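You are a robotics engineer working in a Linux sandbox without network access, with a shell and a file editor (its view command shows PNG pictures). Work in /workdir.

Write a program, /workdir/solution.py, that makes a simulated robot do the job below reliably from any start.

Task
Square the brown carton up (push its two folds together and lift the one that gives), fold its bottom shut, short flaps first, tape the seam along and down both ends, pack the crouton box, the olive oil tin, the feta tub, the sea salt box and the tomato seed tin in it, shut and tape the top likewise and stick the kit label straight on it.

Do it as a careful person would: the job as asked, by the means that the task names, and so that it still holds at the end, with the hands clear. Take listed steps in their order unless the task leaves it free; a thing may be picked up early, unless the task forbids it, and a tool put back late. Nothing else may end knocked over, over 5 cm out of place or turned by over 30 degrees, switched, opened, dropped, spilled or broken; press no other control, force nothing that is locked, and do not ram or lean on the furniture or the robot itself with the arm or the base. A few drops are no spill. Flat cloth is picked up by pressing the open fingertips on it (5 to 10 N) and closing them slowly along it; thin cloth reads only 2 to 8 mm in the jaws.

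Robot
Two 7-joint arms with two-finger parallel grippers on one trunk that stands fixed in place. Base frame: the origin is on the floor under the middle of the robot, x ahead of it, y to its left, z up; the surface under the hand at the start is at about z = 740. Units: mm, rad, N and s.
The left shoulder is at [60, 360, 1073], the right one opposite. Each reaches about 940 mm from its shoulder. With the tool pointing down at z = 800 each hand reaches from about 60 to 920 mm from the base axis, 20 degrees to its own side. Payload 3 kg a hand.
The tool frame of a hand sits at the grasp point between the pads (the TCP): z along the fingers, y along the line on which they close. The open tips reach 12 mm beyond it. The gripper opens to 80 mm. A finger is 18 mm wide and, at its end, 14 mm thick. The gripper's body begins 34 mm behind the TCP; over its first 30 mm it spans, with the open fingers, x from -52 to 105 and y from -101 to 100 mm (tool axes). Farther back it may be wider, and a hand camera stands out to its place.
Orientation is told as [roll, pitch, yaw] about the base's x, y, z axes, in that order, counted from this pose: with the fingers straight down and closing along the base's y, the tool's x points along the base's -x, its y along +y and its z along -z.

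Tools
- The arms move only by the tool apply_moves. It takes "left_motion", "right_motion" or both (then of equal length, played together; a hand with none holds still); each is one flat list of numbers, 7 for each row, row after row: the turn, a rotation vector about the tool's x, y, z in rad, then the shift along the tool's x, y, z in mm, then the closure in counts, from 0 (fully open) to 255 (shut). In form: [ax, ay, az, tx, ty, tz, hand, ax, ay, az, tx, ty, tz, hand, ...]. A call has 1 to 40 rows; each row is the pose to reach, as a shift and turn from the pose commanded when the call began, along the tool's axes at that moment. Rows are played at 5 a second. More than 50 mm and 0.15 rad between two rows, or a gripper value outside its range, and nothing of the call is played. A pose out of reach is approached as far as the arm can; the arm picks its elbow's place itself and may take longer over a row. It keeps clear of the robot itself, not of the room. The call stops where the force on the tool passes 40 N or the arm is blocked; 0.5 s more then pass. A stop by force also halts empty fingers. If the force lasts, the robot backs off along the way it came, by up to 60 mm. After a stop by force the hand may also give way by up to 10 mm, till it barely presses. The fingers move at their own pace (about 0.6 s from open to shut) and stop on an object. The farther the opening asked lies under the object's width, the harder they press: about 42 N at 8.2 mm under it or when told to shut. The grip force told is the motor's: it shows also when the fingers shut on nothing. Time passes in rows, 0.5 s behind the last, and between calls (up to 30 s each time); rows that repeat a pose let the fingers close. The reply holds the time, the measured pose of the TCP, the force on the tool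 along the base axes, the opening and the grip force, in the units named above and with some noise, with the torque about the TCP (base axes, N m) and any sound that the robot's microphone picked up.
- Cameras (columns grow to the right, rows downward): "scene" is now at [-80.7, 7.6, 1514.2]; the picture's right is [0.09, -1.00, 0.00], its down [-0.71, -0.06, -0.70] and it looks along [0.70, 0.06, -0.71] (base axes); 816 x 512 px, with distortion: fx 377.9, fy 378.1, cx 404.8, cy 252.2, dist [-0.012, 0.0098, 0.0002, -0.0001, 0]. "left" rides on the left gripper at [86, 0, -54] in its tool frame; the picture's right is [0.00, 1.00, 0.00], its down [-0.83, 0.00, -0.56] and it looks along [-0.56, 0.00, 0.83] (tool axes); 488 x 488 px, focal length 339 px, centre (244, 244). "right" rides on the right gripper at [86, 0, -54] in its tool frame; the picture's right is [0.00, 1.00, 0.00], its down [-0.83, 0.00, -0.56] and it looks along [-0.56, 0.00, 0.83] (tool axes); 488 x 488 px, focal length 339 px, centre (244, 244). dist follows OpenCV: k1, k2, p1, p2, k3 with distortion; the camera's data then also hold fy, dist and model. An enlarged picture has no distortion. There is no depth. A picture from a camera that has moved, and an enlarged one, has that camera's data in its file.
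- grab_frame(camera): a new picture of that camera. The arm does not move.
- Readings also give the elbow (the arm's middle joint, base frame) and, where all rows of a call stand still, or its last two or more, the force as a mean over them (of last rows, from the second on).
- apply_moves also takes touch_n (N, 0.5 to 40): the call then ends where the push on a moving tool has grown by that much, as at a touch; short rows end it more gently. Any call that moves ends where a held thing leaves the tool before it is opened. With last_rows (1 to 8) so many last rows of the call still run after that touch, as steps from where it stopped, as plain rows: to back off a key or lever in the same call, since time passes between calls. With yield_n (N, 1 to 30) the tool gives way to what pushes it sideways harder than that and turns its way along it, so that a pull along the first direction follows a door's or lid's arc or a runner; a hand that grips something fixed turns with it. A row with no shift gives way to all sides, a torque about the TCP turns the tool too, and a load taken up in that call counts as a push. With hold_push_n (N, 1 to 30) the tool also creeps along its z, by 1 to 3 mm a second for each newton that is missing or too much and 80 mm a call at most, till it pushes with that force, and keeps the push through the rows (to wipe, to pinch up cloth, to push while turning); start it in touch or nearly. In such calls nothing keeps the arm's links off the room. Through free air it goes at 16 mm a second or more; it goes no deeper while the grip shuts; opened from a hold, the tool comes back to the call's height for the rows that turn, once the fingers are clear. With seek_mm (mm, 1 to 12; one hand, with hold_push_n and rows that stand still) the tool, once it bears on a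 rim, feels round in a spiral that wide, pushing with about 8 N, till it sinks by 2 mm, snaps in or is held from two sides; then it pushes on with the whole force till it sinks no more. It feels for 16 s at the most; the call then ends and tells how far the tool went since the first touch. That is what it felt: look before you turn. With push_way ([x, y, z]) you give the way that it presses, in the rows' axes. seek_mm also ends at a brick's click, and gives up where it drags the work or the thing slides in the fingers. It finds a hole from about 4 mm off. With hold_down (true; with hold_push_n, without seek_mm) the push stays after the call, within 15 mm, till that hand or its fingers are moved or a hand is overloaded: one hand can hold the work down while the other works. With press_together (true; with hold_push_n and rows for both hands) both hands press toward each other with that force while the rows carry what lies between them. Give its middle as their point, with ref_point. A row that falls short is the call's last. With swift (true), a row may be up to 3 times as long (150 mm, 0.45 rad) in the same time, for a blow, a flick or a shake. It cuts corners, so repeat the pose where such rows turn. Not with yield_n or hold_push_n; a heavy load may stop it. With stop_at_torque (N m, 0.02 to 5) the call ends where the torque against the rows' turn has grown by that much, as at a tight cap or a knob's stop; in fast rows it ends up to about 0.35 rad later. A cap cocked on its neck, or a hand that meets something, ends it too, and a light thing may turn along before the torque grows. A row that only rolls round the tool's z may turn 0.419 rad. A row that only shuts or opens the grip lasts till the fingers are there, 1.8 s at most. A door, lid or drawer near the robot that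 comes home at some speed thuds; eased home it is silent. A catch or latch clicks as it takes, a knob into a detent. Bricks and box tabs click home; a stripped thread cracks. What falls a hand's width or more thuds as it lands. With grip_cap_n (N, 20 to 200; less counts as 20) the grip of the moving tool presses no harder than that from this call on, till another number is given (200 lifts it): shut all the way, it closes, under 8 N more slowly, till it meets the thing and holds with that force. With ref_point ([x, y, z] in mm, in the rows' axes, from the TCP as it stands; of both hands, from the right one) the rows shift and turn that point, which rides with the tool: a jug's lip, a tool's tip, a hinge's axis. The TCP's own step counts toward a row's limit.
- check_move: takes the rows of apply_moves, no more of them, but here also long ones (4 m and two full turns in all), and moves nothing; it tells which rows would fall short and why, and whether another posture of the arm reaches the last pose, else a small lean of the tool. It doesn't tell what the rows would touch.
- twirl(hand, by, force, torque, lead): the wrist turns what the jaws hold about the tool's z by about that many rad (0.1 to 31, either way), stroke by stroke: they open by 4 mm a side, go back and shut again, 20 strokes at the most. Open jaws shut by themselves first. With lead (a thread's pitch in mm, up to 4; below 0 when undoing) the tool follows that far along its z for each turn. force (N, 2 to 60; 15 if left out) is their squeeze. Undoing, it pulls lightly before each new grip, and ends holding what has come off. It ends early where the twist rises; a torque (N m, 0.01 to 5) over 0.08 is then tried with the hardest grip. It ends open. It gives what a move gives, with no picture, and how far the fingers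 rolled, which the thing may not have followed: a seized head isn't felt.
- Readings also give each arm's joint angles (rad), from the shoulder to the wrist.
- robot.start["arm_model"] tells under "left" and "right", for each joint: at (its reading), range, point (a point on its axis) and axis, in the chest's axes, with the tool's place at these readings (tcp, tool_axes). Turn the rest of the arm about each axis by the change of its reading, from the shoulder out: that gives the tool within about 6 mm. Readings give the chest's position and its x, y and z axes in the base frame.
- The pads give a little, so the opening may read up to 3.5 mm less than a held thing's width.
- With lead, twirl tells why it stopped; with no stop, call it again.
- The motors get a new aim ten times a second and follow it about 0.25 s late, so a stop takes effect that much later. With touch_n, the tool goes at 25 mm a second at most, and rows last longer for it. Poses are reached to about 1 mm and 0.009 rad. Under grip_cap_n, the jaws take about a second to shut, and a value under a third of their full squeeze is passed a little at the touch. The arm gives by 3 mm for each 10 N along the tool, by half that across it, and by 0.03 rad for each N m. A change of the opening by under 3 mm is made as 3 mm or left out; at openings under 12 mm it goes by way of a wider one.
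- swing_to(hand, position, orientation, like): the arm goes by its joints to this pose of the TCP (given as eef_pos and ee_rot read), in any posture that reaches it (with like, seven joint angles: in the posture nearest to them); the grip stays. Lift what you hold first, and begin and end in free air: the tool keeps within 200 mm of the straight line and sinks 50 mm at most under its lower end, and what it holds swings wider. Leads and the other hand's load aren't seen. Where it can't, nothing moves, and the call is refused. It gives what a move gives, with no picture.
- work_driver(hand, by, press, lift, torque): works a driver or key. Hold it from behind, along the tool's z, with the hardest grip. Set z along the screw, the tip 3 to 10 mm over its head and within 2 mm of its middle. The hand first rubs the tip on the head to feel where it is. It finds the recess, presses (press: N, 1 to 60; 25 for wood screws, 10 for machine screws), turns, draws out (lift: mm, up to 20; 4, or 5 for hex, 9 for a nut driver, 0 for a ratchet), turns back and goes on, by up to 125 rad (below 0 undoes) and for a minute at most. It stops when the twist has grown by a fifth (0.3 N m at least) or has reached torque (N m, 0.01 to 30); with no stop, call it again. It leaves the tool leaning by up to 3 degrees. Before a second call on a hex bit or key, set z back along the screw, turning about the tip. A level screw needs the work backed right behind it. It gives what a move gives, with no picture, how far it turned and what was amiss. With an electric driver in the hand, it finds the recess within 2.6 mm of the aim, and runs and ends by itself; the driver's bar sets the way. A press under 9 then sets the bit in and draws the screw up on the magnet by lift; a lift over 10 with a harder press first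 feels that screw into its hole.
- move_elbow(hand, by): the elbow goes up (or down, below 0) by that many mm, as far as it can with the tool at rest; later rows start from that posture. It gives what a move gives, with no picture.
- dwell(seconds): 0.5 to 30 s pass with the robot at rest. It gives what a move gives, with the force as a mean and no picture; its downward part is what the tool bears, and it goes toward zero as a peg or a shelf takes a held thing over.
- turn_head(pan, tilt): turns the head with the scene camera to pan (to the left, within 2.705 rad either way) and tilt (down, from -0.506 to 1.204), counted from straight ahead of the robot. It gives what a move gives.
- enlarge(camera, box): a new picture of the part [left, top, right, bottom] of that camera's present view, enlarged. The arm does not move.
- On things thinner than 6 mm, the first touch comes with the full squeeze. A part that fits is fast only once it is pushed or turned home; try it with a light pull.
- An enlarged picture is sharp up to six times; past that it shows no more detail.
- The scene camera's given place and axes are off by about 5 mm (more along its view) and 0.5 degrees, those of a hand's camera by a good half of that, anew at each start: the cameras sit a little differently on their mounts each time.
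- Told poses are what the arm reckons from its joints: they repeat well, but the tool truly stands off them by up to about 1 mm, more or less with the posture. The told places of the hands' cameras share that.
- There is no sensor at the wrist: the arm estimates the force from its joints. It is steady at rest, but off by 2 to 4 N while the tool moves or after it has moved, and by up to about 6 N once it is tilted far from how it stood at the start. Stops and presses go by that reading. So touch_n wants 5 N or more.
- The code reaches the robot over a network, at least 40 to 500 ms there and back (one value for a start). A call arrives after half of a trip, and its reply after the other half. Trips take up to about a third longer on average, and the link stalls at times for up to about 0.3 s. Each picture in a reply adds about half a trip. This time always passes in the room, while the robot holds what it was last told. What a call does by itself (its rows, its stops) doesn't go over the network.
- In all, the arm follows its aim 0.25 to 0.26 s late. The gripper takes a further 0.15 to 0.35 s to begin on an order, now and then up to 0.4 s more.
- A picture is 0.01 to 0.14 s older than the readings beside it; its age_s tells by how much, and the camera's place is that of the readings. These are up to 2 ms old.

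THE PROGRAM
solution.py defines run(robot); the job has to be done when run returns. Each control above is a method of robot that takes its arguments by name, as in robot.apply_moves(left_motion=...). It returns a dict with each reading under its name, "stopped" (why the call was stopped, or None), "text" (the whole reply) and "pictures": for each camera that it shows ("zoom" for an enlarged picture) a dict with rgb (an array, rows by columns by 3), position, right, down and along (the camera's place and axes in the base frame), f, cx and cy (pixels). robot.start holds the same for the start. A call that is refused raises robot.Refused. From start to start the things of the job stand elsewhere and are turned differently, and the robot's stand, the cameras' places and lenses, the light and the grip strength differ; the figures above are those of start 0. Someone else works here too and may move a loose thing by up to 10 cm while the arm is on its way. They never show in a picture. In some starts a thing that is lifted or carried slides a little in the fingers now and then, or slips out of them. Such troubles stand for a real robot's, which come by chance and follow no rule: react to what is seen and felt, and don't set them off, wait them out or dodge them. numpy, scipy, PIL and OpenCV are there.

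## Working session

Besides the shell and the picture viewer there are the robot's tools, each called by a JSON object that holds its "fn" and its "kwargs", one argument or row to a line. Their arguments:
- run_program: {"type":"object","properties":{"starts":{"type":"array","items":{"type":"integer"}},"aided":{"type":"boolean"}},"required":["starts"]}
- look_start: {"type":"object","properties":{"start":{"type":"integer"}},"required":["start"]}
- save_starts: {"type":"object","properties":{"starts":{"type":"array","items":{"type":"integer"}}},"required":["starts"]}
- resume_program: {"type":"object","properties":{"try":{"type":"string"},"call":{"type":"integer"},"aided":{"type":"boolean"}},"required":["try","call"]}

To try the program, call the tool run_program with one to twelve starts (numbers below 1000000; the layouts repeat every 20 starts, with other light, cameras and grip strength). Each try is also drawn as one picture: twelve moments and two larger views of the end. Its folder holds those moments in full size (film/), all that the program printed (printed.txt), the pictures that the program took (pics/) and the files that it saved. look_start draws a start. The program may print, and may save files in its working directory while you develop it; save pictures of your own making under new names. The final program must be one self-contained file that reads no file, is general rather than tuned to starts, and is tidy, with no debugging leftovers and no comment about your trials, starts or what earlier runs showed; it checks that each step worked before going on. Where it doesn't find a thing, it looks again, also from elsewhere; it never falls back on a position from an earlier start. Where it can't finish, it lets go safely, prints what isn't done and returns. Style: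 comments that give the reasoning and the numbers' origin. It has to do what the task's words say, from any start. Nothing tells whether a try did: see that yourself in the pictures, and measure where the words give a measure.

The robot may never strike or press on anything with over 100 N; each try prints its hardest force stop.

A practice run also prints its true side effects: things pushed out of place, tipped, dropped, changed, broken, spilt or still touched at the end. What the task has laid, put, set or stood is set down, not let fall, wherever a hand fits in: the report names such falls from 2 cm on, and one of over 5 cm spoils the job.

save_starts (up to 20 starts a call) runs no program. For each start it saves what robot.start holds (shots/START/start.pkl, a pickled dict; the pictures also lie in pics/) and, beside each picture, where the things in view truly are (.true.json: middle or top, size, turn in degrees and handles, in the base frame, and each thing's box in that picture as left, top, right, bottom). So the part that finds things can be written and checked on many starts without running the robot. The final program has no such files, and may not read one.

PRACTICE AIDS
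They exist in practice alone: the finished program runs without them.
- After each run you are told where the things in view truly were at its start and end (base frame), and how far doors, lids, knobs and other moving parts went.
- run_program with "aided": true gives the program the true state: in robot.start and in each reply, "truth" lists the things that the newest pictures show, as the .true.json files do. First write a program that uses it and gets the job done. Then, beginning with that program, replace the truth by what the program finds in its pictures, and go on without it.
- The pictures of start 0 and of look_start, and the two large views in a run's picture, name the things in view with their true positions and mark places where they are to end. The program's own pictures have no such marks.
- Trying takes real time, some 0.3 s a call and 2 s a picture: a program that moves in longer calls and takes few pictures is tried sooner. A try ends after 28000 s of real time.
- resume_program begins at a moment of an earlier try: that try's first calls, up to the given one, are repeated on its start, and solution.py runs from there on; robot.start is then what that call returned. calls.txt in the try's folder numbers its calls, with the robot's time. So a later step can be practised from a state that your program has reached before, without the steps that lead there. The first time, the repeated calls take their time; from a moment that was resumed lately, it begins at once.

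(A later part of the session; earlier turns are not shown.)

{"fn": "run_program", "kwargs": {
  "starts": [16,17,18,19,7,10,13,14],
  "aided": true
}}

```text
start 16: the program ran to its end; ended at 1038 s after 628 calls; force stops 0; side effects: kit gun is still touched; picture: runs/080_start16/film.png
truly, at the start (base frame, mm): brown carton middle [604.0, 19.0, 742.0], turned -86.0 degrees; crouton box middle [520.0, 271.0, 760.0], turned 6.0 degrees; brown carton inside top [559.0, 16.0, 828.0], turned -86.0 degrees; olive oil tin middle [401.0, -16.0, 756.0], turned 63.0 degrees; feta tub middle [400.0, 352.0, 758.0], turned -31.0 degrees; sea salt box middle [479.0, 440.0, 756.0], turned 162.0 degrees; tomato seed tin middle [470.0, -491.0, 751.0], turned 132.0 degrees; kit label middle [718.0, 261.0, 815.0], turned -106.0 degrees; brown carton back wall middle [616.0, -151.0, 752.0], turned to 178.0 degrees (shut 90.0, open 0.0); brown carton back top flap middle [710.0, -144.0, 752.0], turned to 0.0 degrees (shut 90.0, open 0.0); brown carton back bottom flap middle [522.0, -157.0, 752.0], turned to 0.0 degrees (shut 90.0, open 0.0); brown carton right bottom flap middle [529.0, -192.0, 745.0], turned to -0.0 degrees (shut 90.0, open 0.0); green tape gun middle [576.0, -362.0, 769.0], turned -1.0 degrees; brown carton front top flap middle [698.0, 26.0, 742.0], turned to 0.0 degrees (shut 90.0, open 0.0); leaflet middle [882.0, -53.0, 873.0], turned -93.0 degrees; brown carton front bottom flap middle [510.0, 12.0, 742.0], turned to 0.0 degrees (shut 90.0, open 0.0)
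truly, at the end (base frame, mm): brown carton middle [552.0, -56.0, 876.0], turned -73.0 degrees; crouton box middle [520.0, 271.0, 760.0], turned 6.0 degrees; brown carton inside top [635.0, -31.0, 921.0], turned -73.0 degrees; olive oil tin middle [401.0, -16.0, 756.0], turned 63.0 degrees; feta tub middle [400.0, 352.0, 758.0], turned -31.0 degrees; sea salt box middle [479.0, 440.0, 756.0], turned 162.0 degrees; tomato seed tin middle [470.0, -491.0, 751.0], turned 132.0 degrees; kit label middle [718.0, 261.0, 815.0], turned -106.0 degrees; green tape gun middle [575.0, 168.0, 1070.0], turned -73.0 degrees; brown carton back bottom flap middle [677.0, -19.0, 927.0], turned to 90.3 degrees (shut 90.0, open 0.0); brown carton right bottom flap middle [657.0, -107.0, 923.0], turned to 90.0 degrees (shut 90.0, open 0.0); brown carton front bottom flap middle [593.0, -44.0, 927.0], turned to 90.3 degrees (shut 90.0, open 0.0); brown carton left bottom flap middle [612.0, 44.0, 923.0], turned to 90.0 degrees (shut 90.0, open 0.0); brown carton right wall middle [670.0, -148.0, 876.0], turned to 89.9 degrees (shut 90.0, open 0.0); brown carton left wall middle [600.0, 85.0, 876.0], turned to 89.9 degrees (shut 90.0, open 0.0); brown carton right top flap middle [670.0, -148.0, 787.0], turned to -0.0 degrees (shut 90.0, open 0.0)
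truly, parts that move: brown carton back wall turns from 90 (shut) to 0 (open) degrees: 178 at the start, 45 to 178 on the way, 90.1 at the end; brown carton back top flap turns from 90 (shut) to 0 (open) degrees: 0 at the start, 0 to 2.2 on the way, 1 at the end; brown carton back bottom flap turns from 90 (shut) to 0 (open) degrees: 0 at the start, 0 to 90.3 on the way, 90.3 at the end; brown carton right bottom flap turns from 90 (shut) to 0 (open) degrees: -0 at the start, -0.2 to 99.9 on the way, 90 at the end; brown carton front top flap turns from 90 (shut) to 0 (open) degrees: 0 at the start, -1.5 to 1 on the way, 0.6 at the end; brown carton front bottom flap turns from 90 (shut) to 0 (open) degrees: 0 at the start, -0.1 to 90.3 on the way, 90.3 at the end; brown carton right wall turns from 90 (shut) to 0 (open) degrees: 2 at the start, 2 to 135 on the way, 89.9 at the end; brown carton left bottom flap turns from 90 (shut) to 0 (open) degrees: 0 at the start, -0.1 to 99.7 on the way, 90 at the end
FAILED in tape_bottom call 614 Unfinished('out of reach') ['attempt:1642', 'tape_bottom:2219', 'tape:2209', 'attempt:1646']
calls 615 refused 13 t 1037.4 wall 1659

start 17: the program ran to its end; ended at 1163 s after 715 calls; force stops 0; side effects: none; picture: runs/080_start17/film.png
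truly, at the start (base frame, mm): brown carton middle [500.0, 13.0, 742.0], turned -89.0 degrees; crouton box middle [500.0, 380.0, 760.0], turned 73.0 degrees; brown carton inside top [455.0, 12.0, 828.0], turned -89.0 degrees; olive oil tin middle [652.0, 407.0, 756.0], turned -177.0 degrees; feta tub middle [573.0, 205.0, 758.0], turned 180.0 degrees; sea salt box middle [402.0, 381.0, 756.0], turned -8.0 degrees; tomato seed tin middle [601.0, -519.0, 751.0], turned 91.0 degrees; kit label middle [736.0, 265.0, 815.0], turned -71.0 degrees; brown carton back wall middle [503.0, -157.0, 752.0], turned to 178.0 degrees (shut 90.0, open 0.0); brown carton back top flap middle [596.0, -156.0, 752.0], turned to 0.0 degrees (shut 90.0, open 0.0); brown carton back bottom flap middle [409.0, -159.0, 752.0], turned to 0.0 degrees (shut 90.0, open 0.0); brown carton front top flap middle [594.0, 14.0, 742.0], turned to 0.0 degrees (shut 90.0, open 0.0); brown carton left wall middle [499.0, 48.0, 749.0], turned to 2.0 degrees (shut 90.0, open 0.0); brown carton left top flap middle [589.0, 49.0, 749.0], turned to 0.0 degrees (shut 90.0, open 0.0); brown carton front bottom flap middle [406.0, 11.0, 742.0], turned to 0.0 degrees (shut 90.0, open 0.0); brown carton left bottom flap middle [409.0, 46.0, 749.0], turned to 0.0 degrees (shut 90.0, open 0.0)
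truly, at the end (base frame, mm): brown carton middle [712.0, -20.0, 792.0], turned -69.0 degrees; kit label middle [596.0, -74.0, 845.0], turned -159.0 degrees; folded green t-shirt middle [516.0, 635.0, 771.0], turned -89.0 degrees; planter pot middle [519.0, -645.0, 769.0], turned -90.0 degrees; folded green t-shirt middle [519.0, 640.0, 750.0], turned -91.0 degrees; planter pot middle [519.0, -731.0, 769.0], turned -90.0 degrees; chive seedling middle [644.0, -658.0, 794.0], turned -90.0 degrees; green tape gun middle [530.0, -336.0, 769.0], turned -9.0 degrees; basil seedling middle [644.0, -730.0, 791.0], turned -90.0 degrees
truly, parts that move: brown carton back wall turns from 90 (shut) to 0 (open) degrees: 178 at the start, 45 to 178 on the way, 90.1 at the end; brown carton back top flap turns from 90 (shut) to 0 (open) degrees: 0 at the start, 0 to 90.3 on the way, 90.1 at the end; brown carton back bottom flap turns from 90 (shut) to 0 (open) degrees: 0 at the start, -0.5 to 90.3 on the way, 90 at the end; brown carton front top flap turns from 90 (shut) to 0 (open) degrees: 0 at the start, -2.2 to 90.3 on the way, 90.1 at the end; brown carton left wall turns from 90 (shut) to 0 (open) degrees: 2 at the start, 2 to 135 on the way, 89.9 at the end; brown carton left top flap turns from 90 (shut) to 0 (open) degrees: 0 at the start, 0 to 96.4 on the way, 89.9 at the end; brown carton front bottom flap turns from 90 (shut) to 0 (open) degrees: 0 at the start, -0.2 to 90.3 on the way, 90 at the end; brown carton left bottom flap turns from 90 (shut) to 0 (open) degrees: 0 at the start, -0.3 to 97.8 on the way, 89.7 at the end
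ALL DONE
calls 709 refused 6 t 1163.1 wall 1756

start 18: the program ran to its end; ended at 506 s after 285 calls; force stops 0; side effects: none; picture: runs/080_start18/film.png
truly, at the start (base frame, mm): brown carton middle [622.0, 84.0, 742.0], turned -85.0 degrees; crouton box middle [516.0, 283.0, 760.0], turned 151.0 degrees; brown carton inside top [578.0, 81.0, 828.0], turned -85.0 degrees; olive oil tin middle [446.0, 436.0, 756.0], turned -56.0 degrees; feta tub middle [658.0, 319.0, 758.0], turned -27.0 degrees; sea salt box middle [672.0, 451.0, 756.0], turned 35.0 degrees; tomato seed tin middle [572.0, -492.0, 751.0], turned -116.0 degrees; kit label middle [791.0, 322.0, 815.0], turned -106.0 degrees; brown carton back bottom flap middle [543.0, -93.0, 752.0], turned to 0.0 degrees (shut 90.0, open 0.0); brown carton right bottom flap middle [549.0, -127.0, 745.0], turned to -0.0 degrees (shut 90.0, open 0.0); brown carton back wall middle [636.0, -85.0, 752.0], turned to 178.0 degrees (shut 90.0, open 0.0); brown carton left bottom flap middle [530.0, 112.0, 749.0], turned to 0.0 degrees (shut 90.0, open 0.0); brown carton front bottom flap middle [529.0, 77.0, 742.0], turned to 0.0 degrees (shut 90.0, open 0.0); green tape gun middle [583.0, -273.0, 769.0], turned 3.0 degrees; brown carton back top flap middle [730.0, -78.0, 752.0], turned to 0.0 degrees (shut 90.0, open 0.0); brown carton left wall middle [620.0, 119.0, 749.0], turned to 2.0 degrees (shut 90.0, open 0.0)
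truly, at the end (base frame, mm): brown carton middle [529.0, -9.0, 876.0], turned -67.0 degrees; crouton box middle [568.0, 434.0, 760.0], turned 151.0 degrees; brown carton inside top [609.0, 25.0, 921.0], turned -67.0 degrees; olive oil tin middle [446.0, 436.0, 756.0], turned -56.0 degrees; feta tub middle [658.0, 319.0, 758.0], turned -27.0 degrees; sea salt box middle [672.0, 451.0, 756.0], turned 35.0 degrees; tomato seed tin middle [572.0, -492.0, 751.0], turned -116.0 degrees; kit label middle [791.0, 322.0, 815.0], turned -106.0 degrees; planter pot middle [569.0, -595.0, 769.0], turned -90.0 degrees; folded green t-shirt middle [566.0, 685.0, 771.0], turned -89.0 degrees; planter pot middle [569.0, -681.0, 769.0], turned -90.0 degrees; folded green t-shirt middle [569.0, 689.0, 750.0], turned -91.0 degrees; planter pot middle [569.0, -767.0, 769.0], turned -90.0 degrees; chive seedling middle [694.0, -608.0, 794.0], turned -90.0 degrees
truly, parts that move: brown carton back bottom flap turns from 90 (shut) to 0 (open) degrees: 0 at the start, -0.2 to 90.3 on the way, 90.3 at the end; brown carton right bottom flap turns from 90 (shut) to 0 (open) degrees: -0 at the start, -0.1 to 98.9 on the way, 90 at the end; brown carton back wall turns from 90 (shut) to 0 (open) degrees: 178 at the start, 45 to 178 on the way, 90.1 at the end; brown carton left bottom flap turns from 90 (shut) to 0 (open) degrees: 0 at the start, 0 to 98.5 on the way, 90 at the end; brown carton front bottom flap turns from 90 (shut) to 0 (open) degrees: 0 at the start, -0.5 to 90.3 on the way, 90.2 at the end; brown carton back top flap turns from 90 (shut) to 0 (open) degrees: 0 at the start, 0 to 2 on the way, 1.2 at the end; brown carton left wall turns from 90 (shut) to 0 (open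) degrees: 2 at the start, 2 to 135 on the way, 89.9 at the end; brown carton left top flap turns from 90 (shut) to 0 (open) degrees: 0 at the start, 0 to 0 on the way, 0 at the end
FAILED in turn_upright call 284 Unfinished('there is no room on the table to work in') ['attempt:1642', 'turn_upright:2232', 'for_turning:1536', 'for_carton:1529', 'choose:1488']
calls 285 refused 0 t 496.6 wall 866

start 19: the program ran to its end; ended at 472 s after 249 calls; force stops 0; side effects: none; picture: runs/080_start19/film.png
truly, at the start (base frame, mm): brown carton middle [519.0, 205.0, 742.0], turned -90.0 degrees; crouton box middle [580.0, 583.0, 760.0], turned -88.0 degrees; brown carton inside top [474.0, 205.0, 828.0], turned -90.0 degrees; olive oil tin middle [451.0, 560.0, 756.0], turned -74.0 degrees; feta tub middle [538.0, 455.0, 758.0], turned 91.0 degrees; sea salt box middle [467.0, 450.0, 756.0], turned -105.0 degrees; tomato seed tin middle [442.0, -364.0, 751.0], turned 16.0 degrees; kit label middle [654.0, 450.0, 815.0], turned -90.0 degrees; brown carton back wall middle [519.0, 35.0, 752.0], turned to 178.0 degrees (shut 90.0, open 0.0); brown carton back bottom flap middle [425.0, 35.0, 752.0], turned to 0.0 degrees (shut 90.0, open 0.0); brown carton back top flap middle [613.0, 35.0, 752.0], turned to 0.0 degrees (shut 90.0, open 0.0); brown carton front bottom flap middle [425.0, 205.0, 742.0], turned to 0.0 degrees (shut 90.0, open 0.0); brown carton left wall middle [519.0, 240.0, 749.0], turned to 2.0 degrees (shut 90.0, open 0.0); brown carton left bottom flap middle [429.0, 240.0, 749.0], turned to 0.0 degrees (shut 90.0, open 0.0); brown carton front top flap middle [613.0, 205.0, 742.0], turned to 0.0 degrees (shut 90.0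, open 0.0); brown carton left top flap middle [609.0, 240.0, 749.0], turned to 0.0 degrees (shut 90.0, open 0.0)
truly, at the end (base frame, mm): brown carton middle [532.0, 28.0, 876.0], turned -66.0 degrees; crouton box middle [580.0, 583.0, 760.0], turned -88.0 degrees; brown carton inside top [611.0, 63.0, 921.0], turned -66.0 degrees; olive oil tin middle [451.0, 560.0, 756.0], turned -74.0 degrees; feta tub middle [538.0, 455.0, 758.0], turned 91.0 degrees; sea salt box middle [467.0, 450.0, 756.0], turned -105.0 degrees; tomato seed tin middle [442.0, -364.0, 751.0], turned 16.0 degrees; kit label middle [654.0, 450.0, 815.0], turned -90.0 degrees; planter pot middle [519.0, -581.0, 769.0], turned -90.0 degrees; planter pot middle [519.0, -495.0, 769.0], turned -90.0 degrees; planter pot middle [519.0, -667.0, 769.0], turned -90.0 degrees; basil seedling middle [644.0, -580.0, 791.0], turned -90.0 degrees; chive seedling middle [644.0, -508.0, 794.0], turned -90.0 degrees; purple basil seedling middle [644.0, -652.0, 791.0], turned -90.0 degrees; folded green t-shirt middle [516.0, 785.0, 771.0], turned -89.0 degrees; seedling holder middle [644.0, -580.0, 754.0], turned -90.0 degrees
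truly, parts that move: brown carton back wall turns from 90 (shut) to 0 (open) degrees: 178 at the start, 45 to 178 on the way, 90 at the end; brown carton back bottom flap turns from 90 (shut) to 0 (open) degrees: 0 at the start, -0.4 to 90.3 on the way, 90.3 at the end; brown carton back top flap turns from 90 (shut) to 0 (open) degrees: 0 at the start, 0 to 2.5 on the way, 1.8 at the end; brown carton front bottom flap turns from 90 (shut) to 0 (open) degrees: 0 at the start, -0.1 to 90.3 on the way, 90.2 at the end; brown carton left wall turns from 90 (shut) to 0 (open) degrees: 2 at the start, 2 to 135 on the way, 90 at the end; brown carton left bottom flap turns from 90 (shut) to 0 (open) degrees: 0 at the start, -0.2 to 98.1 on the way, 90 at the end; brown carton front top flap turns from 90 (shut) to 0 (open) degrees: 0 at the start, -1.1 to 0.4 on the way, -0.2 at the end; brown carton left top flap turns from 90 (shut) to 0 (open) degrees: 0 at the start, 0 to 0 on the way, 0 at the end
FAILED in turn_upright call 248 Unfinished('there is no room on the table to work in') ['attempt:1642', 'turn_upright:2232', 'for_turning:1536', 'for_carton:1529', 'choose:1488']
calls 249 refused 0 t 462.3 wall 838

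start 7: the program ran to its end; ended at 523 s after 296 calls; force stops 0; side effects: none; picture: runs/080_start7/film.png
truly, at the start (base frame, mm): brown carton middle [460.0, 118.0, 742.0], turned -65.0 degrees; crouton box middle [435.0, 322.0, 760.0], turned 87.0 degrees; brown carton inside top [420.0, 99.0, 828.0], turned -65.0 degrees; olive oil tin middle [555.0, 365.0, 756.0], turned 139.0 degrees; feta tub middle [640.0, 493.0, 758.0], turned -170.0 degrees; sea salt box middle [410.0, 568.0, 756.0], turned 32.0 degrees; tomato seed tin middle [560.0, -419.0, 751.0], turned 141.0 degrees; kit label middle [695.0, 339.0, 815.0], turned -71.0 degrees; brown carton back wall middle [532.0, -36.0, 752.0], turned to 178.0 degrees (shut 90.0, open 0.0); brown carton back top flap middle [617.0, 4.0, 752.0], turned to 0.0 degrees (shut 90.0, open 0.0); brown carton back bottom flap middle [448.0, -76.0, 752.0], turned to 0.0 degrees (shut 90.0, open 0.0); green tape gun middle [562.0, -214.0, 769.0], turned -11.0 degrees; brown carton front top flap middle [545.0, 158.0, 742.0], turned to 0.0 degrees (shut 90.0, open 0.0); brown carton left wall middle [445.0, 149.0, 749.0], turned to 2.0 degrees (shut 90.0, open 0.0); brown carton front bottom flap middle [375.0, 78.0, 742.0], turned to 0.0 degrees (shut 90.0, open 0.0); brown carton left top flap middle [526.0, 188.0, 749.0], turned to 0.0 degrees (shut 90.0, open 0.0)
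truly, at the end (base frame, mm): brown carton middle [530.0, -11.0, 876.0], turned -67.0 degrees; crouton box middle [534.0, 474.0, 760.0], turned -34.0 degrees; brown carton inside top [610.0, 22.0, 921.0], turned -67.0 degrees; olive oil tin middle [555.0, 365.0, 756.0], turned 139.0 degrees; feta tub middle [640.0, 493.0, 758.0], turned -170.0 degrees; sea salt box middle [410.0, 568.0, 756.0], turned 32.0 degrees; tomato seed tin middle [560.0, -419.0, 751.0], turned 141.0 degrees; kit label middle [695.0, 339.0, 815.0], turned -71.0 degrees; planter pot middle [519.0, -545.0, 769.0], turned -90.0 degrees; planter pot middle [519.0, -631.0, 769.0], turned -90.0 degrees; planter pot middle [519.0, -717.0, 769.0], turned -90.0 degrees; folded green t-shirt middle [516.0, 735.0, 771.0], turned -89.0 degrees; chive seedling middle [644.0, -558.0, 794.0], turned -90.0 degrees; basil seedling middle [644.0, -630.0, 791.0], turned -90.0 degrees; folded green t-shirt middle [519.0, 740.0, 750.0], turned -91.0 degrees; purple basil seedling middle [644.0, -702.0, 791.0], turned -90.0 degrees
truly, parts that move: brown carton back wall turns from 90 (shut) to 0 (open) degrees: 178 at the start, 45 to 178 on the way, 90 at the end; brown carton back top flap turns from 90 (shut) to 0 (open) degrees: 0 at the start, 0 to 2.5 on the way, 0.9 at the end; brown carton back bottom flap turns from 90 (shut) to 0 (open) degrees: 0 at the start, -0.4 to 90.3 on the way, 90.3 at the end; brown carton front top flap turns from 90 (shut) to 0 (open) degrees: 0 at the start, -2.2 to 0.8 on the way, -0.1 at the end; brown carton left wall turns from 90 (shut) to 0 (open) degrees: 2 at the start, 2 to 135 on the way, 90 at the end; brown carton front bottom flap turns from 90 (shut) to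 0 (open) degrees: 0 at the start, -0.1 to 90.3 on the way, 90.2 at the end; brown carton left top flap turns from 90 (shut) to 0 (open) degrees: 0 at the start, 0 to 0 on the way, 0 at the end; brown carton left bottom flap turns from 90 (shut) to 0 (open) degrees: 0 at the start, -0.3 to 99 on the way, 90 at the end
FAILED in turn_upright call 295 Unfinished('there is no room on the table to work in') ['attempt:1642', 'turn_upright:2232', 'for_turning:1536', 'for_carton:1529', 'choose:1488']
calls 296 refused 0 t 513.3 wall 889

start 10: the program ran to its end; ended at 674 s after 387 calls; force stops 0; side effects: kit gun is still touched; picture: runs/080_start10/film.png
truly, at the start (base frame, mm): brown carton middle [741.0, -154.0, 742.0], turned -90.0 degrees; crouton box middle [746.0, 221.0, 760.0], turned -165.0 degrees; brown carton inside top [696.0, -155.0, 828.0], turned -90.0 degrees; olive oil tin middle [519.0, 145.0, 756.0], turned -6.0 degrees; feta tub middle [544.0, -26.0, 758.0], turned -50.0 degrees; sea salt box middle [631.0, 261.0, 756.0], turned 43.0 degrees; tomato seed tin middle [497.0, -309.0, 751.0], turned 132.0 degrees; kit label middle [774.0, 77.0, 815.0], turned -104.0 degrees; brown carton back bottom flap middle [648.0, -325.0, 752.0], turned to 0.0 degrees (shut 90.0, open 0.0); brown carton right bottom flap middle [652.0, -360.0, 745.0], turned to -0.0 degrees (shut 90.0, open 0.0); brown carton front bottom flap middle [647.0, -155.0, 742.0], turned to 0.0 degrees (shut 90.0, open 0.0); brown carton left bottom flap middle [651.0, -120.0, 749.0], turned to 0.0 degrees (shut 90.0, open 0.0); folded green t-shirt middle [616.0, 435.0, 771.0], turned -89.0 degrees; brown carton back wall middle [742.0, -324.0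, 752.0], turned to 178.0 degrees (shut 90.0, open 0.0); label feeder middle [799.0, 71.0, 777.0], turned -104.0 degrees; folded green t-shirt middle [619.0, 440.0, 750.0], turned -91.0 degrees
truly, at the end (base frame, mm): brown carton middle [508.0, -212.0, 876.0], turned -67.0 degrees; crouton box middle [746.0, 221.0, 760.0], turned -165.0 degrees; brown carton inside top [588.0, -178.0, 921.0], turned -67.0 degrees; olive oil tin middle [519.0, 145.0, 756.0], turned -6.0 degrees; feta tub middle [520.0, 224.0, 758.0], turned -110.0 degrees; sea salt box middle [631.0, 261.0, 756.0], turned 43.0 degrees; tomato seed tin middle [521.0, -511.0, 751.0], turned -107.0 degrees; kit label middle [774.0, 77.0, 815.0], turned -104.0 degrees; green tape gun middle [511.0, 11.0, 1071.0], turned -67.0 degrees; brown carton left wall middle [541.0, -66.0, 876.0], turned to 89.9 degrees (shut 90.0, open 0.0); brown carton front bottom flap middle [548.0, -195.0, 927.0], turned to 90.3 degrees (shut 90.0, open 0.0); brown carton back bottom flap middle [629.0, -161.0, 927.0], turned to 90.2 degrees (shut 90.0, open 0.0); brown carton left top flap middle [541.0, -66.0, 787.0], turned to 0.0 degrees (shut 90.0, open 0.0); brown carton right bottom flap middle [619.0, -251.0, 923.0], turned to 90.0 degrees (shut 90.0, open 0.0); brown carton front top flap middle [509.0, -212.0, 783.0], turned to 0.4 degrees (shut 90.0, open 0.0); folded green t-shirt middle [616.0, 435.0, 771.0], turned -89.0 degrees
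truly, parts that move: brown carton back bottom flap turns from 90 (shut) to 0 (open) degrees: 0 at the start, 0 to 90.3 on the way, 90.2 at the end; brown carton right bottom flap turns from 90 (shut) to 0 (open) degrees: -0 at the start, -0.4 to 100.3 on the way, 90 at the end; brown carton front bottom flap turns from 90 (shut) to 0 (open) degrees: 0 at the start, -0.5 to 90.3 on the way, 90.3 at the end; brown carton left bottom flap turns from 90 (shut) to 0 (open) degrees: 0 at the start, 0 to 99.3 on the way, 90 at the end; brown carton back wall turns from 90 (shut) to 0 (open) degrees: 178 at the start, 45 to 178 on the way, 90.1 at the end; brown carton left wall turns from 90 (shut) to 0 (open) degrees: 2 at the start, 2 to 135 on the way, 89.9 at the end; brown carton left top flap turns from 90 (shut) to 0 (open) degrees: 0 at the start, 0 to 0 on the way, 0 at the end; brown carton front top flap turns from 90 (shut) to 0 (open) degrees: 0 at the start, -1.7 to 0.5 on the way, 0.4 at the end
FAILED in tape_bottom call 386 Unfinished('no posture of the left arm fits') ['attempt:1642', 'tape_bottom:2219', 'tape:2209', 'attempt:1646']
calls 387 refused 0 t 674.1 wall 1145

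start 13: the program ran to its end; ended at 189 s after 126 calls; force stops 0; side effects: none; picture: runs/080_start13/film.png
truly, at the start (base frame, mm): brown carton middle [469.0, 5.0, 742.0], turned -90.0 degrees; crouton box middle [374.0, 187.0, 760.0], turned 36.0 degrees; brown carton inside top [424.0, 5.0, 828.0], turned -90.0 degrees; olive oil tin middle [361.0, 344.0, 756.0], turned -58.0 degrees; feta tub middle [463.0, 369.0, 758.0], turned -172.0 degrees; sea salt box middle [513.0, 194.0, 756.0], turned 99.0 degrees; tomato seed tin middle [400.0, -553.0, 751.0], turned 172.0 degrees; kit label middle [604.0, 250.0, 815.0], turned -90.0 degrees; label feeder middle [630.0, 250.0, 777.0], turned -90.0 degrees; brown carton back wall middle [469.0, -165.0, 752.0], turned to 178.0 degrees (shut 90.0, open 0.0); brown carton left wall middle [469.0, 40.0, 749.0], turned to 2.0 degrees (shut 90.0, open 0.0); brown carton back top flap middle [563.0, -165.0, 752.0], turned to 0.0 degrees (shut 90.0, open 0.0); brown carton front top flap middle [563.0, 5.0, 742.0], turned to 0.0 degrees (shut 90.0, open 0.0); brown carton back bottom flap middle [375.0, -165.0, 752.0], turned to 0.0 degrees (shut 90.0, open 0.0); brown carton left top flap middle [559.0, 40.0, 749.0], turned to 0.0 degrees (shut 90.0, open 0.0); brown carton front bottom flap middle [375.0, 5.0, 742.0], turned to 0.0 degrees (shut 90.0, open 0.0)
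truly, at the end (base frame, mm): brown carton middle [469.0, 5.0, 742.0], turned -90.0 degrees; crouton box middle [374.0, 187.0, 760.0], turned 36.0 degrees; brown carton inside top [424.0, 5.0, 828.0], turned -90.0 degrees; olive oil tin middle [361.0, 344.0, 756.0], turned -58.0 degrees; feta tub middle [463.0, 369.0, 758.0], turned -172.0 degrees; sea salt box middle [455.0, 266.0, 756.0], turned 99.0 degrees; tomato seed tin middle [400.0, -553.0, 751.0], turned 172.0 degrees; kit label middle [604.0, 250.0, 815.0], turned -90.0 degrees; label feeder middle [630.0, 250.0, 777.0], turned -90.0 degrees; brown carton left wall middle [469.0, 40.0, 749.0], turned to 2.0 degrees (shut 90.0, open 0.0); brown carton left bottom flap middle [379.0, 40.0, 749.0], turned to 0.0 degrees (shut 90.0, open 0.0); brown carton left top flap middle [559.0, 40.0, 749.0], turned to 0.0 degrees (shut 90.0, open 0.0); brown carton front bottom flap middle [375.0, 5.0, 742.0], turned to 0.0 degrees (shut 90.0, open 0.0); brown carton front top flap middle [563.0, 5.0, 742.0], turned to 0.0 degrees (shut 90.0, open 0.0); folded green t-shirt middle [466.0, 585.0, 771.0], turned -89.0 degrees; brown carton back top flap middle [563.0, -165.0, 752.0], turned to 0.0 degrees (shut 90.0, open 0.0)
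truly, parts that move: brown carton back wall turns from 90 (shut) to 0 (open) degrees: 178 at the start, 178 to 178 on the way, 178 at the end; brown carton left wall turns from 90 (shut) to 0 (open) degrees: 2 at the start, 2 to 2 on the way, 2 at the end; brown carton back top flap turns from 90 (shut) to 0 (open) degrees: 0 at the start, 0 to 0 on the way, 0 at the end; brown carton front top flap turns from 90 (shut) to 0 (open) degrees: 0 at the start, 0 to 0 on the way, 0 at the end; brown carton back bottom flap turns from 90 (shut) to 0 (open) degrees: 0 at the start, 0 to 0 on the way, 0 at the end; brown carton left top flap turns from 90 (shut) to 0 (open) degrees: 0 at the start, 0 to 0 on the way, 0 at the end; brown carton front bottom flap turns from 90 (shut) to 0 (open) degrees: 0 at the start, 0 to 0 on the way, 0 at the end; brown carton right wall turns from 90 (shut) to 0 (open) degrees: 2 at the start, 2 to 2 on the way, 2 at the end
FAILED in square_up call 125 Unfinished('cannot pick up the sea salt box') ['attempt:1642', 'square_up:1945', 'make_room:1916', 'attempt:1642', 'set_aside:1869', 'pick:1863']
calls 126 refused 0 t 188.6 wall 388

start 14: the program ran to its end; ended at 1298 s after 776 calls; force stops 0; side effects: none; picture: runs/080_start14/film.png
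truly, at the start (base frame, mm): crouton box middle [441.0, 299.0, 760.0], turned -103.0 degrees; brown carton inside top [389.0, 59.0, 828.0], turned -88.0 degrees; olive oil tin middle [365.0, 485.0, 756.0], turned 16.0 degrees; feta tub middle [673.0, 104.0, 758.0], turned -51.0 degrees; sea salt box middle [501.0, 472.0, 756.0], turned 175.0 degrees; tomato seed tin middle [386.0, -515.0, 751.0], turned 0.0 degrees; kit label middle [580.0, 367.0, 815.0], turned -98.0 degrees; brown carton back top flap middle [535.0, -105.0, 752.0], turned to 0.0 degrees (shut 90.0, open 0.0); brown carton back wall middle [441.0, -109.0, 752.0], turned to 178.0 degrees (shut 90.0, open 0.0); green tape gun middle [493.0, -307.0, 769.0], turned -10.0 degrees; brown carton back bottom flap middle [347.0, -113.0, 752.0], turned to 0.0 degrees (shut 90.0, open 0.0); brown carton front top flap middle [528.0, 65.0, 742.0], turned to 0.0 degrees (shut 90.0, open 0.0); label feeder middle [606.0, 363.0, 777.0], turned -98.0 degrees; brown carton left top flap middle [522.0, 100.0, 749.0], turned to 0.0 degrees (shut 90.0, open 0.0); brown carton left wall middle [432.0, 96.0, 749.0], turned to 2.0 degrees (shut 90.0, open 0.0); brown carton front bottom flap middle [340.0, 57.0, 742.0], turned to 0.0 degrees (shut 90.0, open 0.0)
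truly, at the end (base frame, mm): brown carton middle [665.0, 28.0, 792.0], turned -63.0 degrees; kit label middle [554.0, -33.0, 845.0], turned -152.0 degrees; planter pot middle [469.0, -595.0, 769.0], turned -90.0 degrees; folded green t-shirt middle [466.0, 685.0, 771.0], turned -89.0 degrees; planter pot middle [469.0, -681.0, 769.0], turned -90.0 degrees; chive seedling middle [594.0, -608.0, 794.0], turned -90.0 degrees; folded green t-shirt middle [469.0, 690.0, 750.0], turned -91.0 degrees; basil seedling middle [594.0, -680.0, 791.0], turned -90.0 degrees; planter pot middle [469.0, -767.0, 769.0], turned -90.0 degrees; green tape gun middle [494.0, -308.0, 769.0], turned -10.0 degrees; purple basil seedling middle [594.0, -752.0, 791.0], turned -90.0 degrees; label feeder middle [606.0, 363.0, 777.0], turned -98.0 degrees; seedling holder middle [594.0, -680.0, 754.0], turned -90.0 degrees
truly, parts that move: brown carton back top flap turns from 90 (shut) to 0 (open) degrees: 0 at the start, -0.1 to 90.3 on the way, 90.1 at the end; brown carton back wall turns from 90 (shut) to 0 (open) degrees: 178 at the start, 45 to 178 on the way, 89.9 at the end; brown carton back bottom flap turns from 90 (shut) to 0 (open) degrees: 0 at the start, -0.6 to 90.3 on the way, 90 at the end; brown carton front top flap turns from 90 (shut) to 0 (open) degrees: 0 at the start, -1.6 to 90.3 on the way, 90.1 at the end; brown carton left top flap turns from 90 (shut) to 0 (open) degrees: 0 at the start, 0 to 97.9 on the way, 89.8 at the end; brown carton left wall turns from 90 (shut) to 0 (open) degrees: 2 at the start, 2 to 135 on the way, 90.1 at the end; brown carton front bottom flap turns from 90 (shut) to 0 (open) degrees: 0 at the start, -0.1 to 90.3 on the way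, 90 at the end; brown carton right wall turns from 90 (shut) to 0 (open) degrees: 2 at the start, 2 to 135 on the way, 90.1 at the end
ALL DONE
calls 754 refused 22 t 1298.4 wall 1893
```

```bash
cd /workdir; cat src/45_plan.py src/67_tape.py
```

```text
# ---------------------------------------------------------------------------------------------
# Choosing where to work

ROOM_NEEDED = 14  # between a hand and a thing: twice what the pictures and the arm may be off
WRIST_SKIN = np.array([(48 * cos(a), 48 * sin(a), z) for a in range(0, 360, 20) for z in range(-240, -110, 20)])


def underside(steps, boxes=()):
    """The lowest points, one for each 8 mm square, of the hands at the steps and of the blocks."""
    p = np.concatenate([np.r_[hand_points(s), s[0] + WRIST_SKIN @ s[1].T] for s in steps] + [skin(b) for b in boxes])
    p = p[p[:, 2].argsort()]
    return p[np.unique((p[:, :2] / 8).round(), axis=0, return_index=True)[1]]


def spread_out(points, places):
    """Points given about the origin, at each of the places (x, y, yaw)."""
    return points @ np.swapaxes(rz(places[:, 2]), 1, 2) + np.c_[places[:, :2], 0 * places[:, 2]][:, None]


def grid_of(xs, ys, yaws):
    return np.array(list(itertools.product(xs, ys, yaws)), float)


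def margin(paths):
    """The least margin of the arms along paths, given as pairs of a hand and its steps."""
    least = 1
    for hand, path in paths:
        least = min(least, follow(filled([path], 80, 0.3)[0], hand, ())[1].max(initial=-1))
        if least < 0:
            break
    return least


def shutting_paths(c):
    yield 'left', [c.push(1, 0, 30), c.push(1, 90)]
    yield 'right', [placed(GUN_GRIP, *c.gun(*way)) for way in TAPE_WAY]
    yield from ((h, c.folding(SIDE[h])) for h in HANDS)


def grasp(box, turned=0, along=0, depth=17, spare=14):
    """Jaws from above across one of the goods, their tips this far below its top."""
    return box.at((along, 0, box.half[2] + 12 - depth)), box.axes @ rz(turned) @ DOWN, min(80, 2 * box.half[1] + spare)


class Choice:
    """A place with its cost, the goods that are in the way there, and the room that is needed."""

    def __init__(self, place, cost, hinder, zone):
        self.place, self.cost, self.hinder, self.zone = place, cost, hinder, zone


class Room:
    """What stands on the table, as lists of blocks by name, and the choice of places between it."""

    def __init__(self, things, front):
        self.things, self.front = things, front

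    def without(self, *names):
        return Room({name: boxes for name, boxes in self.things.items() if name not in names}, self.front)

    def blocks(self):
        return [box for boxes in self.things.values() for box in boxes]

    def gap(self, points):
        return min(box.distance(points).min() for box in self.blocks())

    def crowding(self, points, places, need=ROOM_NEEDED):
        """For each thing, by how much it is too near to the points at each of the places."""
        short = {}
        for name, boxes in self.things.items():
            gap = np.full(len(places), float(need))
            for box in boxes:
                low = points[points[:, 2] < box.corners()[:, 2].max() + need]
                if len(low):
                    close = np.flatnonzero(norm(places[:, :2] - box.centre[:2])
                                           < norm(low[:, :2]).max() + norm(box.half) + need)
                    for i in np.array_split(close, len(close) // 100 + 1):
                        gap[i] = np.minimum(gap[i], box.distance(spread_out(low, places[i])).min(1, initial=need))
            short[name] = need - gap
        return short

    def sweeping(self, size, start, places):
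        """Like crowding, for a block that is slid to the places. It may stay as near as it lies now."""
        rim = skin(standing((0, 0), 0, size))
        rim = rim[(oblong(rim[:, :2], 0, size[:2]) > -1) & (rim[:, 2] > TABLE + size[2] - 1)]
        rim[:, 2] = TABLE + 10
        now = self.crowding(rim, start[None], 8)
        along = [self.crowding(rim, start + (places - start) * part, 8) for part in (0.2, 0.4, 0.7, 1)]
        return {name: 6 * np.maximum(0, np.max([a[name] for a in along], 0) - now[name] - 1) for name in now}

    def overhang(self, places, size):
        """The cost of standing with a footprint of this size within 15 mm of the table's edge."""
        depth = size[0] / 2 * np.abs(cos(places[:, 2])) + size[1] / 2 * np.abs(sin(places[:, 2]))
        return 20 * np.maximum(0, self.front + 15 + depth - places[:, 0])

    def choose(self, places, cost, zone, paths, *more):
        """The cheapest place. Too little room costs, and so does a margin in the joints under 0.2 rad.

        To set one of the goods aside costs as much as 100. more: further results of crowding.
        """
        short = self.crowding(zone, places)
        for name, s in itertools.chain(*(m.items() for m in more)):
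            short[name] = np.maximum(short[name], s)
        for name, s in short.items():
            cost = cost + (np.where(s > 3, 100, 10 * s) if name in GOODS else 15 * s + 3 * s * s)
        best, least = None, np.inf
        for i in np.argsort(cost)[:150]:
            if cost[i] >= least:
                break
            m = margin(paths(places[i]))
            if m > 0.03 and cost[i] + 600 * max(0, 0.2 - m) < least:
                best, least = i, cost[i] + 600 * max(0, 0.2 - m)
        if best is None:
            raise Unfinished('there is no room on the table to work in')
        return Choice(places[best], least, {name for name in short if name in GOODS and short[name][best] > 3},
                      spread_out(zone, places[best:best + 1])[0])

    def for_squaring(self, flat):
        """Where to square the carton, which can be slid there."""
        places = np.r_[[flat], flat * (1, 1, 0) + grid_of(range(-200, 61, 20), range(-120, 221, 20),
                                                          np.unique([-8, 0, 8, round(flat[2])]))]
        way = norm((places - flat) * (1, 1, 2))
        steps = [s for angle in (2, 20, 55, 75, 100, 126) for s in folds((0, 0, 0), angle)] + folds((0, 0, 0), 2, gap=9)
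        choice = self.choose(places, 0.3 * way + 30 * (way > 0) + self.overhang(places, (130, 413)), underside(steps),
                             lambda p: pair([folds(p, angle) for angle in (2, 55, 90, 126)]).items(),
                             self.sweeping((275, 413, 13), flat, places))
        choice.zone = np.concatenate([choice.zone] + [skin(flat_block(p)) for p in np.linspace(flat, choice.place, 4)])
        return choice

    def for_carton(self, height, bottom_up, other=None, places=None):
        """Where the carton is to stand before or after it is turned over with a grip at this height.

        other: its place at the other end of the turn, if that is known.
        """
        if places is None:
            places = grid_of(range(470, 691, 20), range(-240, 141, 20), range(0, 31, 5))
        c = Carton((0, 0), 0, bottom_up)
        roll, level = (0, height) if bottom_up else (180, 2 * TABLE + 190 - height)
        zone = underside([s for gap in (0, 20) for s in wall_grip(Z * level, 0, roll, gap)],
                         [standing((0, 0), 0, (200, 262, 10)), standing((0, 0), 0, (310, 250, 10), TABLE + 180)])
        # By the time that the top is shut the goods are inside, and for the tape the gun is in the hand.
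        folding = self.without(*GOODS).crowding(underside(c.folding(1) + c.folding(-1) + [c.push(1, 0, 30)]), places)
        guns = [c.gun(*way) for way in TAPE_WAY]
        taping = self.without('tape gun', *GOODS).crowding(
            underside([placed(GUN_GRIP, *g) for g in guns], [b for g in guns for b in gun_boxes(*g)]), places)

        def paths(p):
            there = Carton(p[:2], p[2], bottom_up)
            ends = there, there if other is None else Carton(other[:2], other[2], not bottom_up)
            yield from shutting_paths(there)
            yield from pair(turn_over(*ends[::1 if bottom_up else -1], height)).items()

        # The arms have most freedom with the carton about here.
        cost = norm((places - (575, -60, 18)) * (0.25, 0.1, 1.5)) + self.overhang(places, (2 * FLANK, 2 * END))
        return self.choose(places, cost, zone, paths, folding, taping)

    def for_turning(self, start=None):
        """The height of the grip, and the places before and after the carton is turned over."""
        options = []
        for height in (850, 865, 880):
            after = self.for_carton(height, False, start)
            before = self.without(*after.hinder).for_carton(height, True, after.place, None if start is None else start[None])
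            options.append((height, before, after))
        return min(options, key=lambda o: o[1].cost + o[2].cost)

    def for_tube(self, goal):
        """Where to stand the tube on end, before it is squared and carried to its goal."""
        places = goal * (1, 1, 0) + grid_of(range(-80, 81, 20), range(-100, 101, 20), range(20, 51, 10))
        zone = underside([s for steps in tube_release((0, 0), 0) for s in steps],
                         [standing((0, 0), -44, (200, 300, 10)), standing((0, 0), -64, (130, 385, 10))])
        cost = norm((places - np.r_[goal[:2], 45]) * (0.2, 0.2, 1)) + self.overhang(places - (0, 0, 44), (200, 300))
        return self.choose(places, cost, zone, lambda p: pair(tube_turn(p[:2], p[2]) + tube_release(p[:2], p[2])).items())

    def for_good(self, box, avoid, sliding=False):
        """A place (x, y, yaw) near one of the goods where it can be grasped, clear of the points to avoid."""
        start = np.r_[box.centre[:2], box.yaw()]
        if sliding:
            places = start + grid_of(range(-120, 121, 15), range(-120, 121, 15), [0])
        else:
            places = start + grid_of(range(-300, 301, 25), range(-300, 301, 25), range(-60, 91, 30))
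        own = standing((0, 0), 0, 2 * box.half)
        short = [self.crowding(underside([grasp(own, turned)], [own]), places) for turned in (0, 180)]
        cost = 50 * np.minimum(*[sum(s.values()) for s in short]) + norm((places - start) * (1, 1, 0.3))
        if sliding:
            cost += 20 * sum(self.sweeping(2 * box.half, start, places).values())
        rim = spread_out(own.corners()[::2] * (1, 1, 0) + TABLE * Z, places)
        rim = np.concatenate([rim, (rim + rim[:, [1, 3, 0, 2]]) / 2], 1)
        nearest = cKDTree(avoid[avoid[:, 2] < TABLE + 60][:, :2]).query(rim[..., :2])[0].min(1)
        cost += 30 * np.maximum(0, 35 - nearest) + self.overhang(places, 2 * box.half + 30)
        # A hand reaches well up to 700 mm from its shoulder.
        cost += 10 * np.maximum(0, np.hypot(places[:, 0] - SHOULDER[0], np.abs(places[:, 1]) + SHOULDER[1]) - 700)
        return places[cost.argmin()]


# ---------------------------------------------------------------------------------------------
# Taping

def take_gun(job):
    arms = job.arms

    def grip():
        return shifted(placed(GUN_GRIP, *job.seen['tape gun']), 0, 42)

    if 'tape gun' not in job.room.things:
        job.find_again('tape gun')
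    for _ in range(5):
        job.go(right=[shifted(back(grip(), 70), 60 * Z), grip()])
        if job.look('tape gun', ['right']) > 25:
            continue
        arms.move(25, right=[back(grip(), 70), back(grip(), 30)])
        if not arms.move(touch=10, right=[grip()]):
            arms.jaws(cap=200, right=0)
            if abs(arms.opening('right') - 22) < 4:
                job.gun_home = job.gun_home or job.seen['tape gun']
                job.hold('right', 'tape gun', GUN_GRIP, np.c_[(GUN_BALLS[:, :3] - GUN_GRIP[0]) @ GUN_GRIP[1], GUN_BALLS[:, 3]])
                arms.nudge(right=30 * Z)
                arms.nudge(25, right=80 * Z)
                return
            arms.jaws(right=42)
        arms.move(25, right=[back(grip(), 70)])
    raise Unfinished('cannot pick up the tape gun')


def put_gun_back(job):
    arms = job.arms
    if 'right' not in job.held:
        take_gun(job)
    step = placed(job.grip['right'], *job.gun_home)
    job.go(right=[shifted(step, 110 * Z), step])
    arms.move(25, right=[shifted(step, 40 * Z)])
    arms.move(6, right=[shifted(step, 8 * Z)])  # a gun that has tipped in the jaws lands 20 mm early
    arms.move(CREEP, right=[shifted(step, Z)])
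    job.let_go('right', 42)
    job.put('tape gun', job.gun_home)
    arms.ease(25, right=[back(arms.aim['right'], 60), shifted(back(arms.aim['right'], 60), 60 * Z)])


def lay_tape(job):
    """Run the gun up the right end, along the seam and down the left end, and cut the tape."""
    def hold(c):
        """The left hand shuts both flaps with its open jaws, which leave the tape's lane free."""
        return [c.fingers_on(1, 0, 62, height, 64, 50) for height in (120, 60, 0)]

    def gun(y, height, angle):
        return placed(job.grip['right'], *c.gun(y, height, angle))

    def roller():
        """Where the roller is aimed: along the seam, and above the top."""
        return ((gun_at(arms.aim['right'], job.grip['right'])[0] - c.origin) @ c.frame - 7.5 * Z)[1:]

    def tell(tag):  # DEV
        note(tag, _f(roller(), 1), 'F', _f(arms.force('right') @ c.frame), 'T', _f(arms.reading['right_torque'] @ c.frame, 1), '|', _f(arms.force('left') @ c.frame), arms.heard.count('rip'), 'snap' in arms.heard)  # DEV

    arms = job.arms
    if 'right' not in job.held:
        take_gun(job)
    c = job.come_to_carton(lambda c: {'right': [placed(job.grip['right'], *c.gun(*way)) for way in [(-175, 80, 5)] + TAPE_WAY],
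                                      'left': hold(c)})
    grip = find_gun_grip(job.views, arms.pose('right'), job.grip['right'])
    if grip is None:
        put_gun_back(job)
        raise Stopped('the gun does not sit right in the jaws')
    job.grip['right'] = grip
    true_gun()  # DEV
    arms.move(20, left=hold(c)[1:2])
    free = {'left': arms.force('left')}
    arms.move(7, left=hold(c)[2:])
    arms.press(20, 14, free, left=-Z)
    tell('held')  # DEV
    arms.move(25, right=[gun(-175, 80, 5), gun(-170, -45, 5)])
    arms.move(right=[gun(-150, -45, 5), gun(-144, -45, 5)])
    # The roller, 12 mm in radius, presses with about 6 N when aimed 7 mm too deep. The arm's reading of
    # the force is too rough to go by alone; but the tape rips when it sticks, which it does from 4 N on.
    free, arms.heard = {'right': arms.force('right')}, ''
    for wall in (-131, -129, -127, -125):
        stuck = 'rip' in arms.heard
        arms.move(CREEP, right=[gun(wall, -45, 5)])
        if stuck:
            break
    tell('wall')  # DEV
    if 'rip' not in arms.heard:
        raise Stopped('the tape does not stick')
    arms.move(6, right=[gun(wall, -3, 5)] + [gun(-END - (-END - wall) * cos(a), -3 + 12.5 * sin(a), 5) for a in (20, 45, 70, 90)]
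              + [gun(-105, 9.5, 5)])
    tell('corner')  # DEV
    arms.press(7, 6, free, right=-Z)
    top = roller()[1]
    tell('top')  # DEV
    arms.move(right=[gun(-20, top, 5)])
    # 100 mm of tape hold the flaps down.
    arms.nudge(6, left=12 * Z)
    arms.ease(FAST, left=[shifted(arms.aim['left'], c.frame @ (0, 110, 110))])
    job.stand_by('left')
    arms.move(right=[gun(112, top, 5)])
    tell('end')  # DEV
    # To roll down the end the gun must trail far over, and the left hand must hold the carton again.
    arms.move(right=[gun(112, 24, 5)] + [gun(112, 24, angle) for angle in np.linspace(5, -58, 9)])
    holds = [c.fingers_on(1, 45, -50, height, 17) for height in (70, 0)]
    job.go(left=holds)
    arms.move(20, left=[shifted(holds[1], 10 * Z)])
    free = {'left': arms.force('left')}
    arms.move(CREEP, left=[holds[1]])
    arms.press(18, 11, free, left=-Z)
    tell('held')  # DEV
    # Pressed on while it rounds this corner, the roller would hook behind it.
    arms.move(5, right=[gun(118, 14, -58)] + [gun(END + 16 * sin(a), 16 * cos(a), -58) for a in (0, 30, 60, 90)]
              + [gun(END + 17, -14, -58)])
    # Pushed down the wall ahead of the hand, it would dig in and shove the carton. So it presses step by step.
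    wall, deepest = END + 9, END + 1
    for height in (-14, -32, -47, -52, -TAIL):
        arms.move(6, right=[gun(wall + 9, roller()[1], -58), gun(wall + 9, height, -58)])
        arms.heard = ''
        for y in np.arange(wall + 1.5, deepest, -1.5):
            arms.move(CREEP, right=[gun(y, height, -58)])
            if 'rip' in arms.heard:
                wall, deepest = y, y - 3.5
                break
        tell('wall')  # DEV
    wall = roller()[0]
    for angle in range(-48, -27, 4):  # tipped up, the gun sets its blade on the tape
        arms.move(right=[gun(wall, -TAIL, angle)])
        if 'snap' in arms.heard:
            break
    tell(angle)  # DEV
    job.carton = c.with_flaps(SHUT, True)
    arms.move(right=[gun(150, -TAIL, angle)])
    arms.ease(25, right=[gun(150, -50, -55), gun(148, 35, -55)], left=[shifted(holds[0], 30 * Z)])
    job.stand_by('left')
    arms.ease(30, right=[gun(100, 45, -50), gun(60, 45, 5), gun(-175, 70, 5)])


def tape(job):
    for _ in range(3):
        job.attempt(lay_tape)
        job.attempt(put_gun_back)
        c = job.look_at_carton(job.carton)
        DEBUG[:] = [0]; note('taped', _f(taped_share(job.views, c), 2), _f([d.min() for d in DEBUG[1:]], 2)); DEBUG.clear()  # DEV
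        if c.taped and taped_share(job.views, c).min() > 0.7:
            return
    raise Unfinished('the tape does not hold all along')


def tape_bottom(job):
    tape(job)


def tape_top(job):
    tape(job)
```

```bash
cd /workdir; cat dev/ck.py dev/lg; grep -n "AGAIN\|FAILED" runs/080_start1[0346]/log.txt | cut -c1-260
```

```text
import sys,types,pickle,io,glob
from v0 import *
def job_of(G,run,stage):
    m=types.ModuleType('sol'); m.__dict__.update(G); sys.modules['sol']=m
    st=pickle.load(open(f'/workdir/runs/{run}/ck_{stage}.pkl','rb'))
    class U(pickle.Unpickler):
        def persistent_load(s,k): return None
    G.update(note=print,_f=lambda v,d=0:' '.join(f'%.{d}f'%x for x in v))
    return U(io.BytesIO(st['job'])).load(),st['truth']
#!/bin/bash
# lg RUN FROM TO : log lines by call number, shortened
awk -v a=$2 -v b=$3 '{ if ($1+0>0) n=$1+0; if (n>=a && n<=b) print }' /workdir/runs/$1/log.txt | sed -E 's/<(shut|tape)_(bottom|top)//; s/<(shut|tape|pack|square_up|stick_label) / /; s/^([0-9]+) move</\1 /; s/travel<go</go</; s/ t([0-9]+)\.[0-9]/ t\1/' | cut -c1-${4:-210}
runs/080_start10/log.txt:265:# AGAIN lay_tape no posture of the left arm fits ['lay_tape:2174', 'go:1660', 'travel:499']
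runs/080_start10/log.txt:309:# AGAIN lay_tape no posture of the left arm fits ['lay_tape:2174', 'go:1660', 'travel:499']
runs/080_start10/log.txt:354:# AGAIN lay_tape no posture of the left arm fits ['lay_tape:2174', 'go:1660', 'travel:499']
runs/080_start10/log.txt:398:# AGAIN lay_tape no posture of the left arm fits ['lay_tape:2174', 'go:1660', 'travel:499']
runs/080_start10/log.txt:443:# AGAIN lay_tape no posture of the left arm fits ['lay_tape:2174', 'go:1660', 'travel:499']
runs/080_start10/log.txt:444:# FAILED in tape_bottom call 386 Unfinished('no posture of the left arm fits') ['attempt:1642', 'tape_bottom:2219', 'tape:2209', 'attempt:1646']
runs/080_start13/log.txt:129:# FAILED in square_up call 125 Unfinished('cannot pick up the sea salt box') ['attempt:1642', 'square_up:1945', 'make_room:1916', 'attempt:1642', 'set_aside:1869', 'pick:1863']
runs/080_start16/log.txt:229:# AGAIN lay_tape out of reach ['lay_tape:2178', 'press:455', 'move:435']
runs/080_start16/log.txt:289:# AGAIN lay_tape out of reach ['lay_tape:2178', 'press:455', 'move:435']
runs/080_start16/log.txt:484:# AGAIN lay_tape out of reach ['lay_tape:2175', 'move:435']
runs/080_start16/log.txt:541:# AGAIN lay_tape out of reach ['lay_tape:2175', 'move:435']
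runs/080_start16/log.txt:607:# AGAIN lay_tape out of reach ['lay_tape:2177', 'move:435']
runs/080_start16/log.txt:662:# AGAIN lay_tape out of reach ['lay_tape:2175', 'move:435']
runs/080_start16/log.txt:719:# AGAIN lay_tape out of reach ['lay_tape:2175', 'move:435']
runs/080_start16/log.txt:720:# FAILED in tape_bottom call 614 Unfinished('out of reach') ['attempt:1642', 'tape_bottom:2219', 'tape:2209', 'attempt:1646']
```

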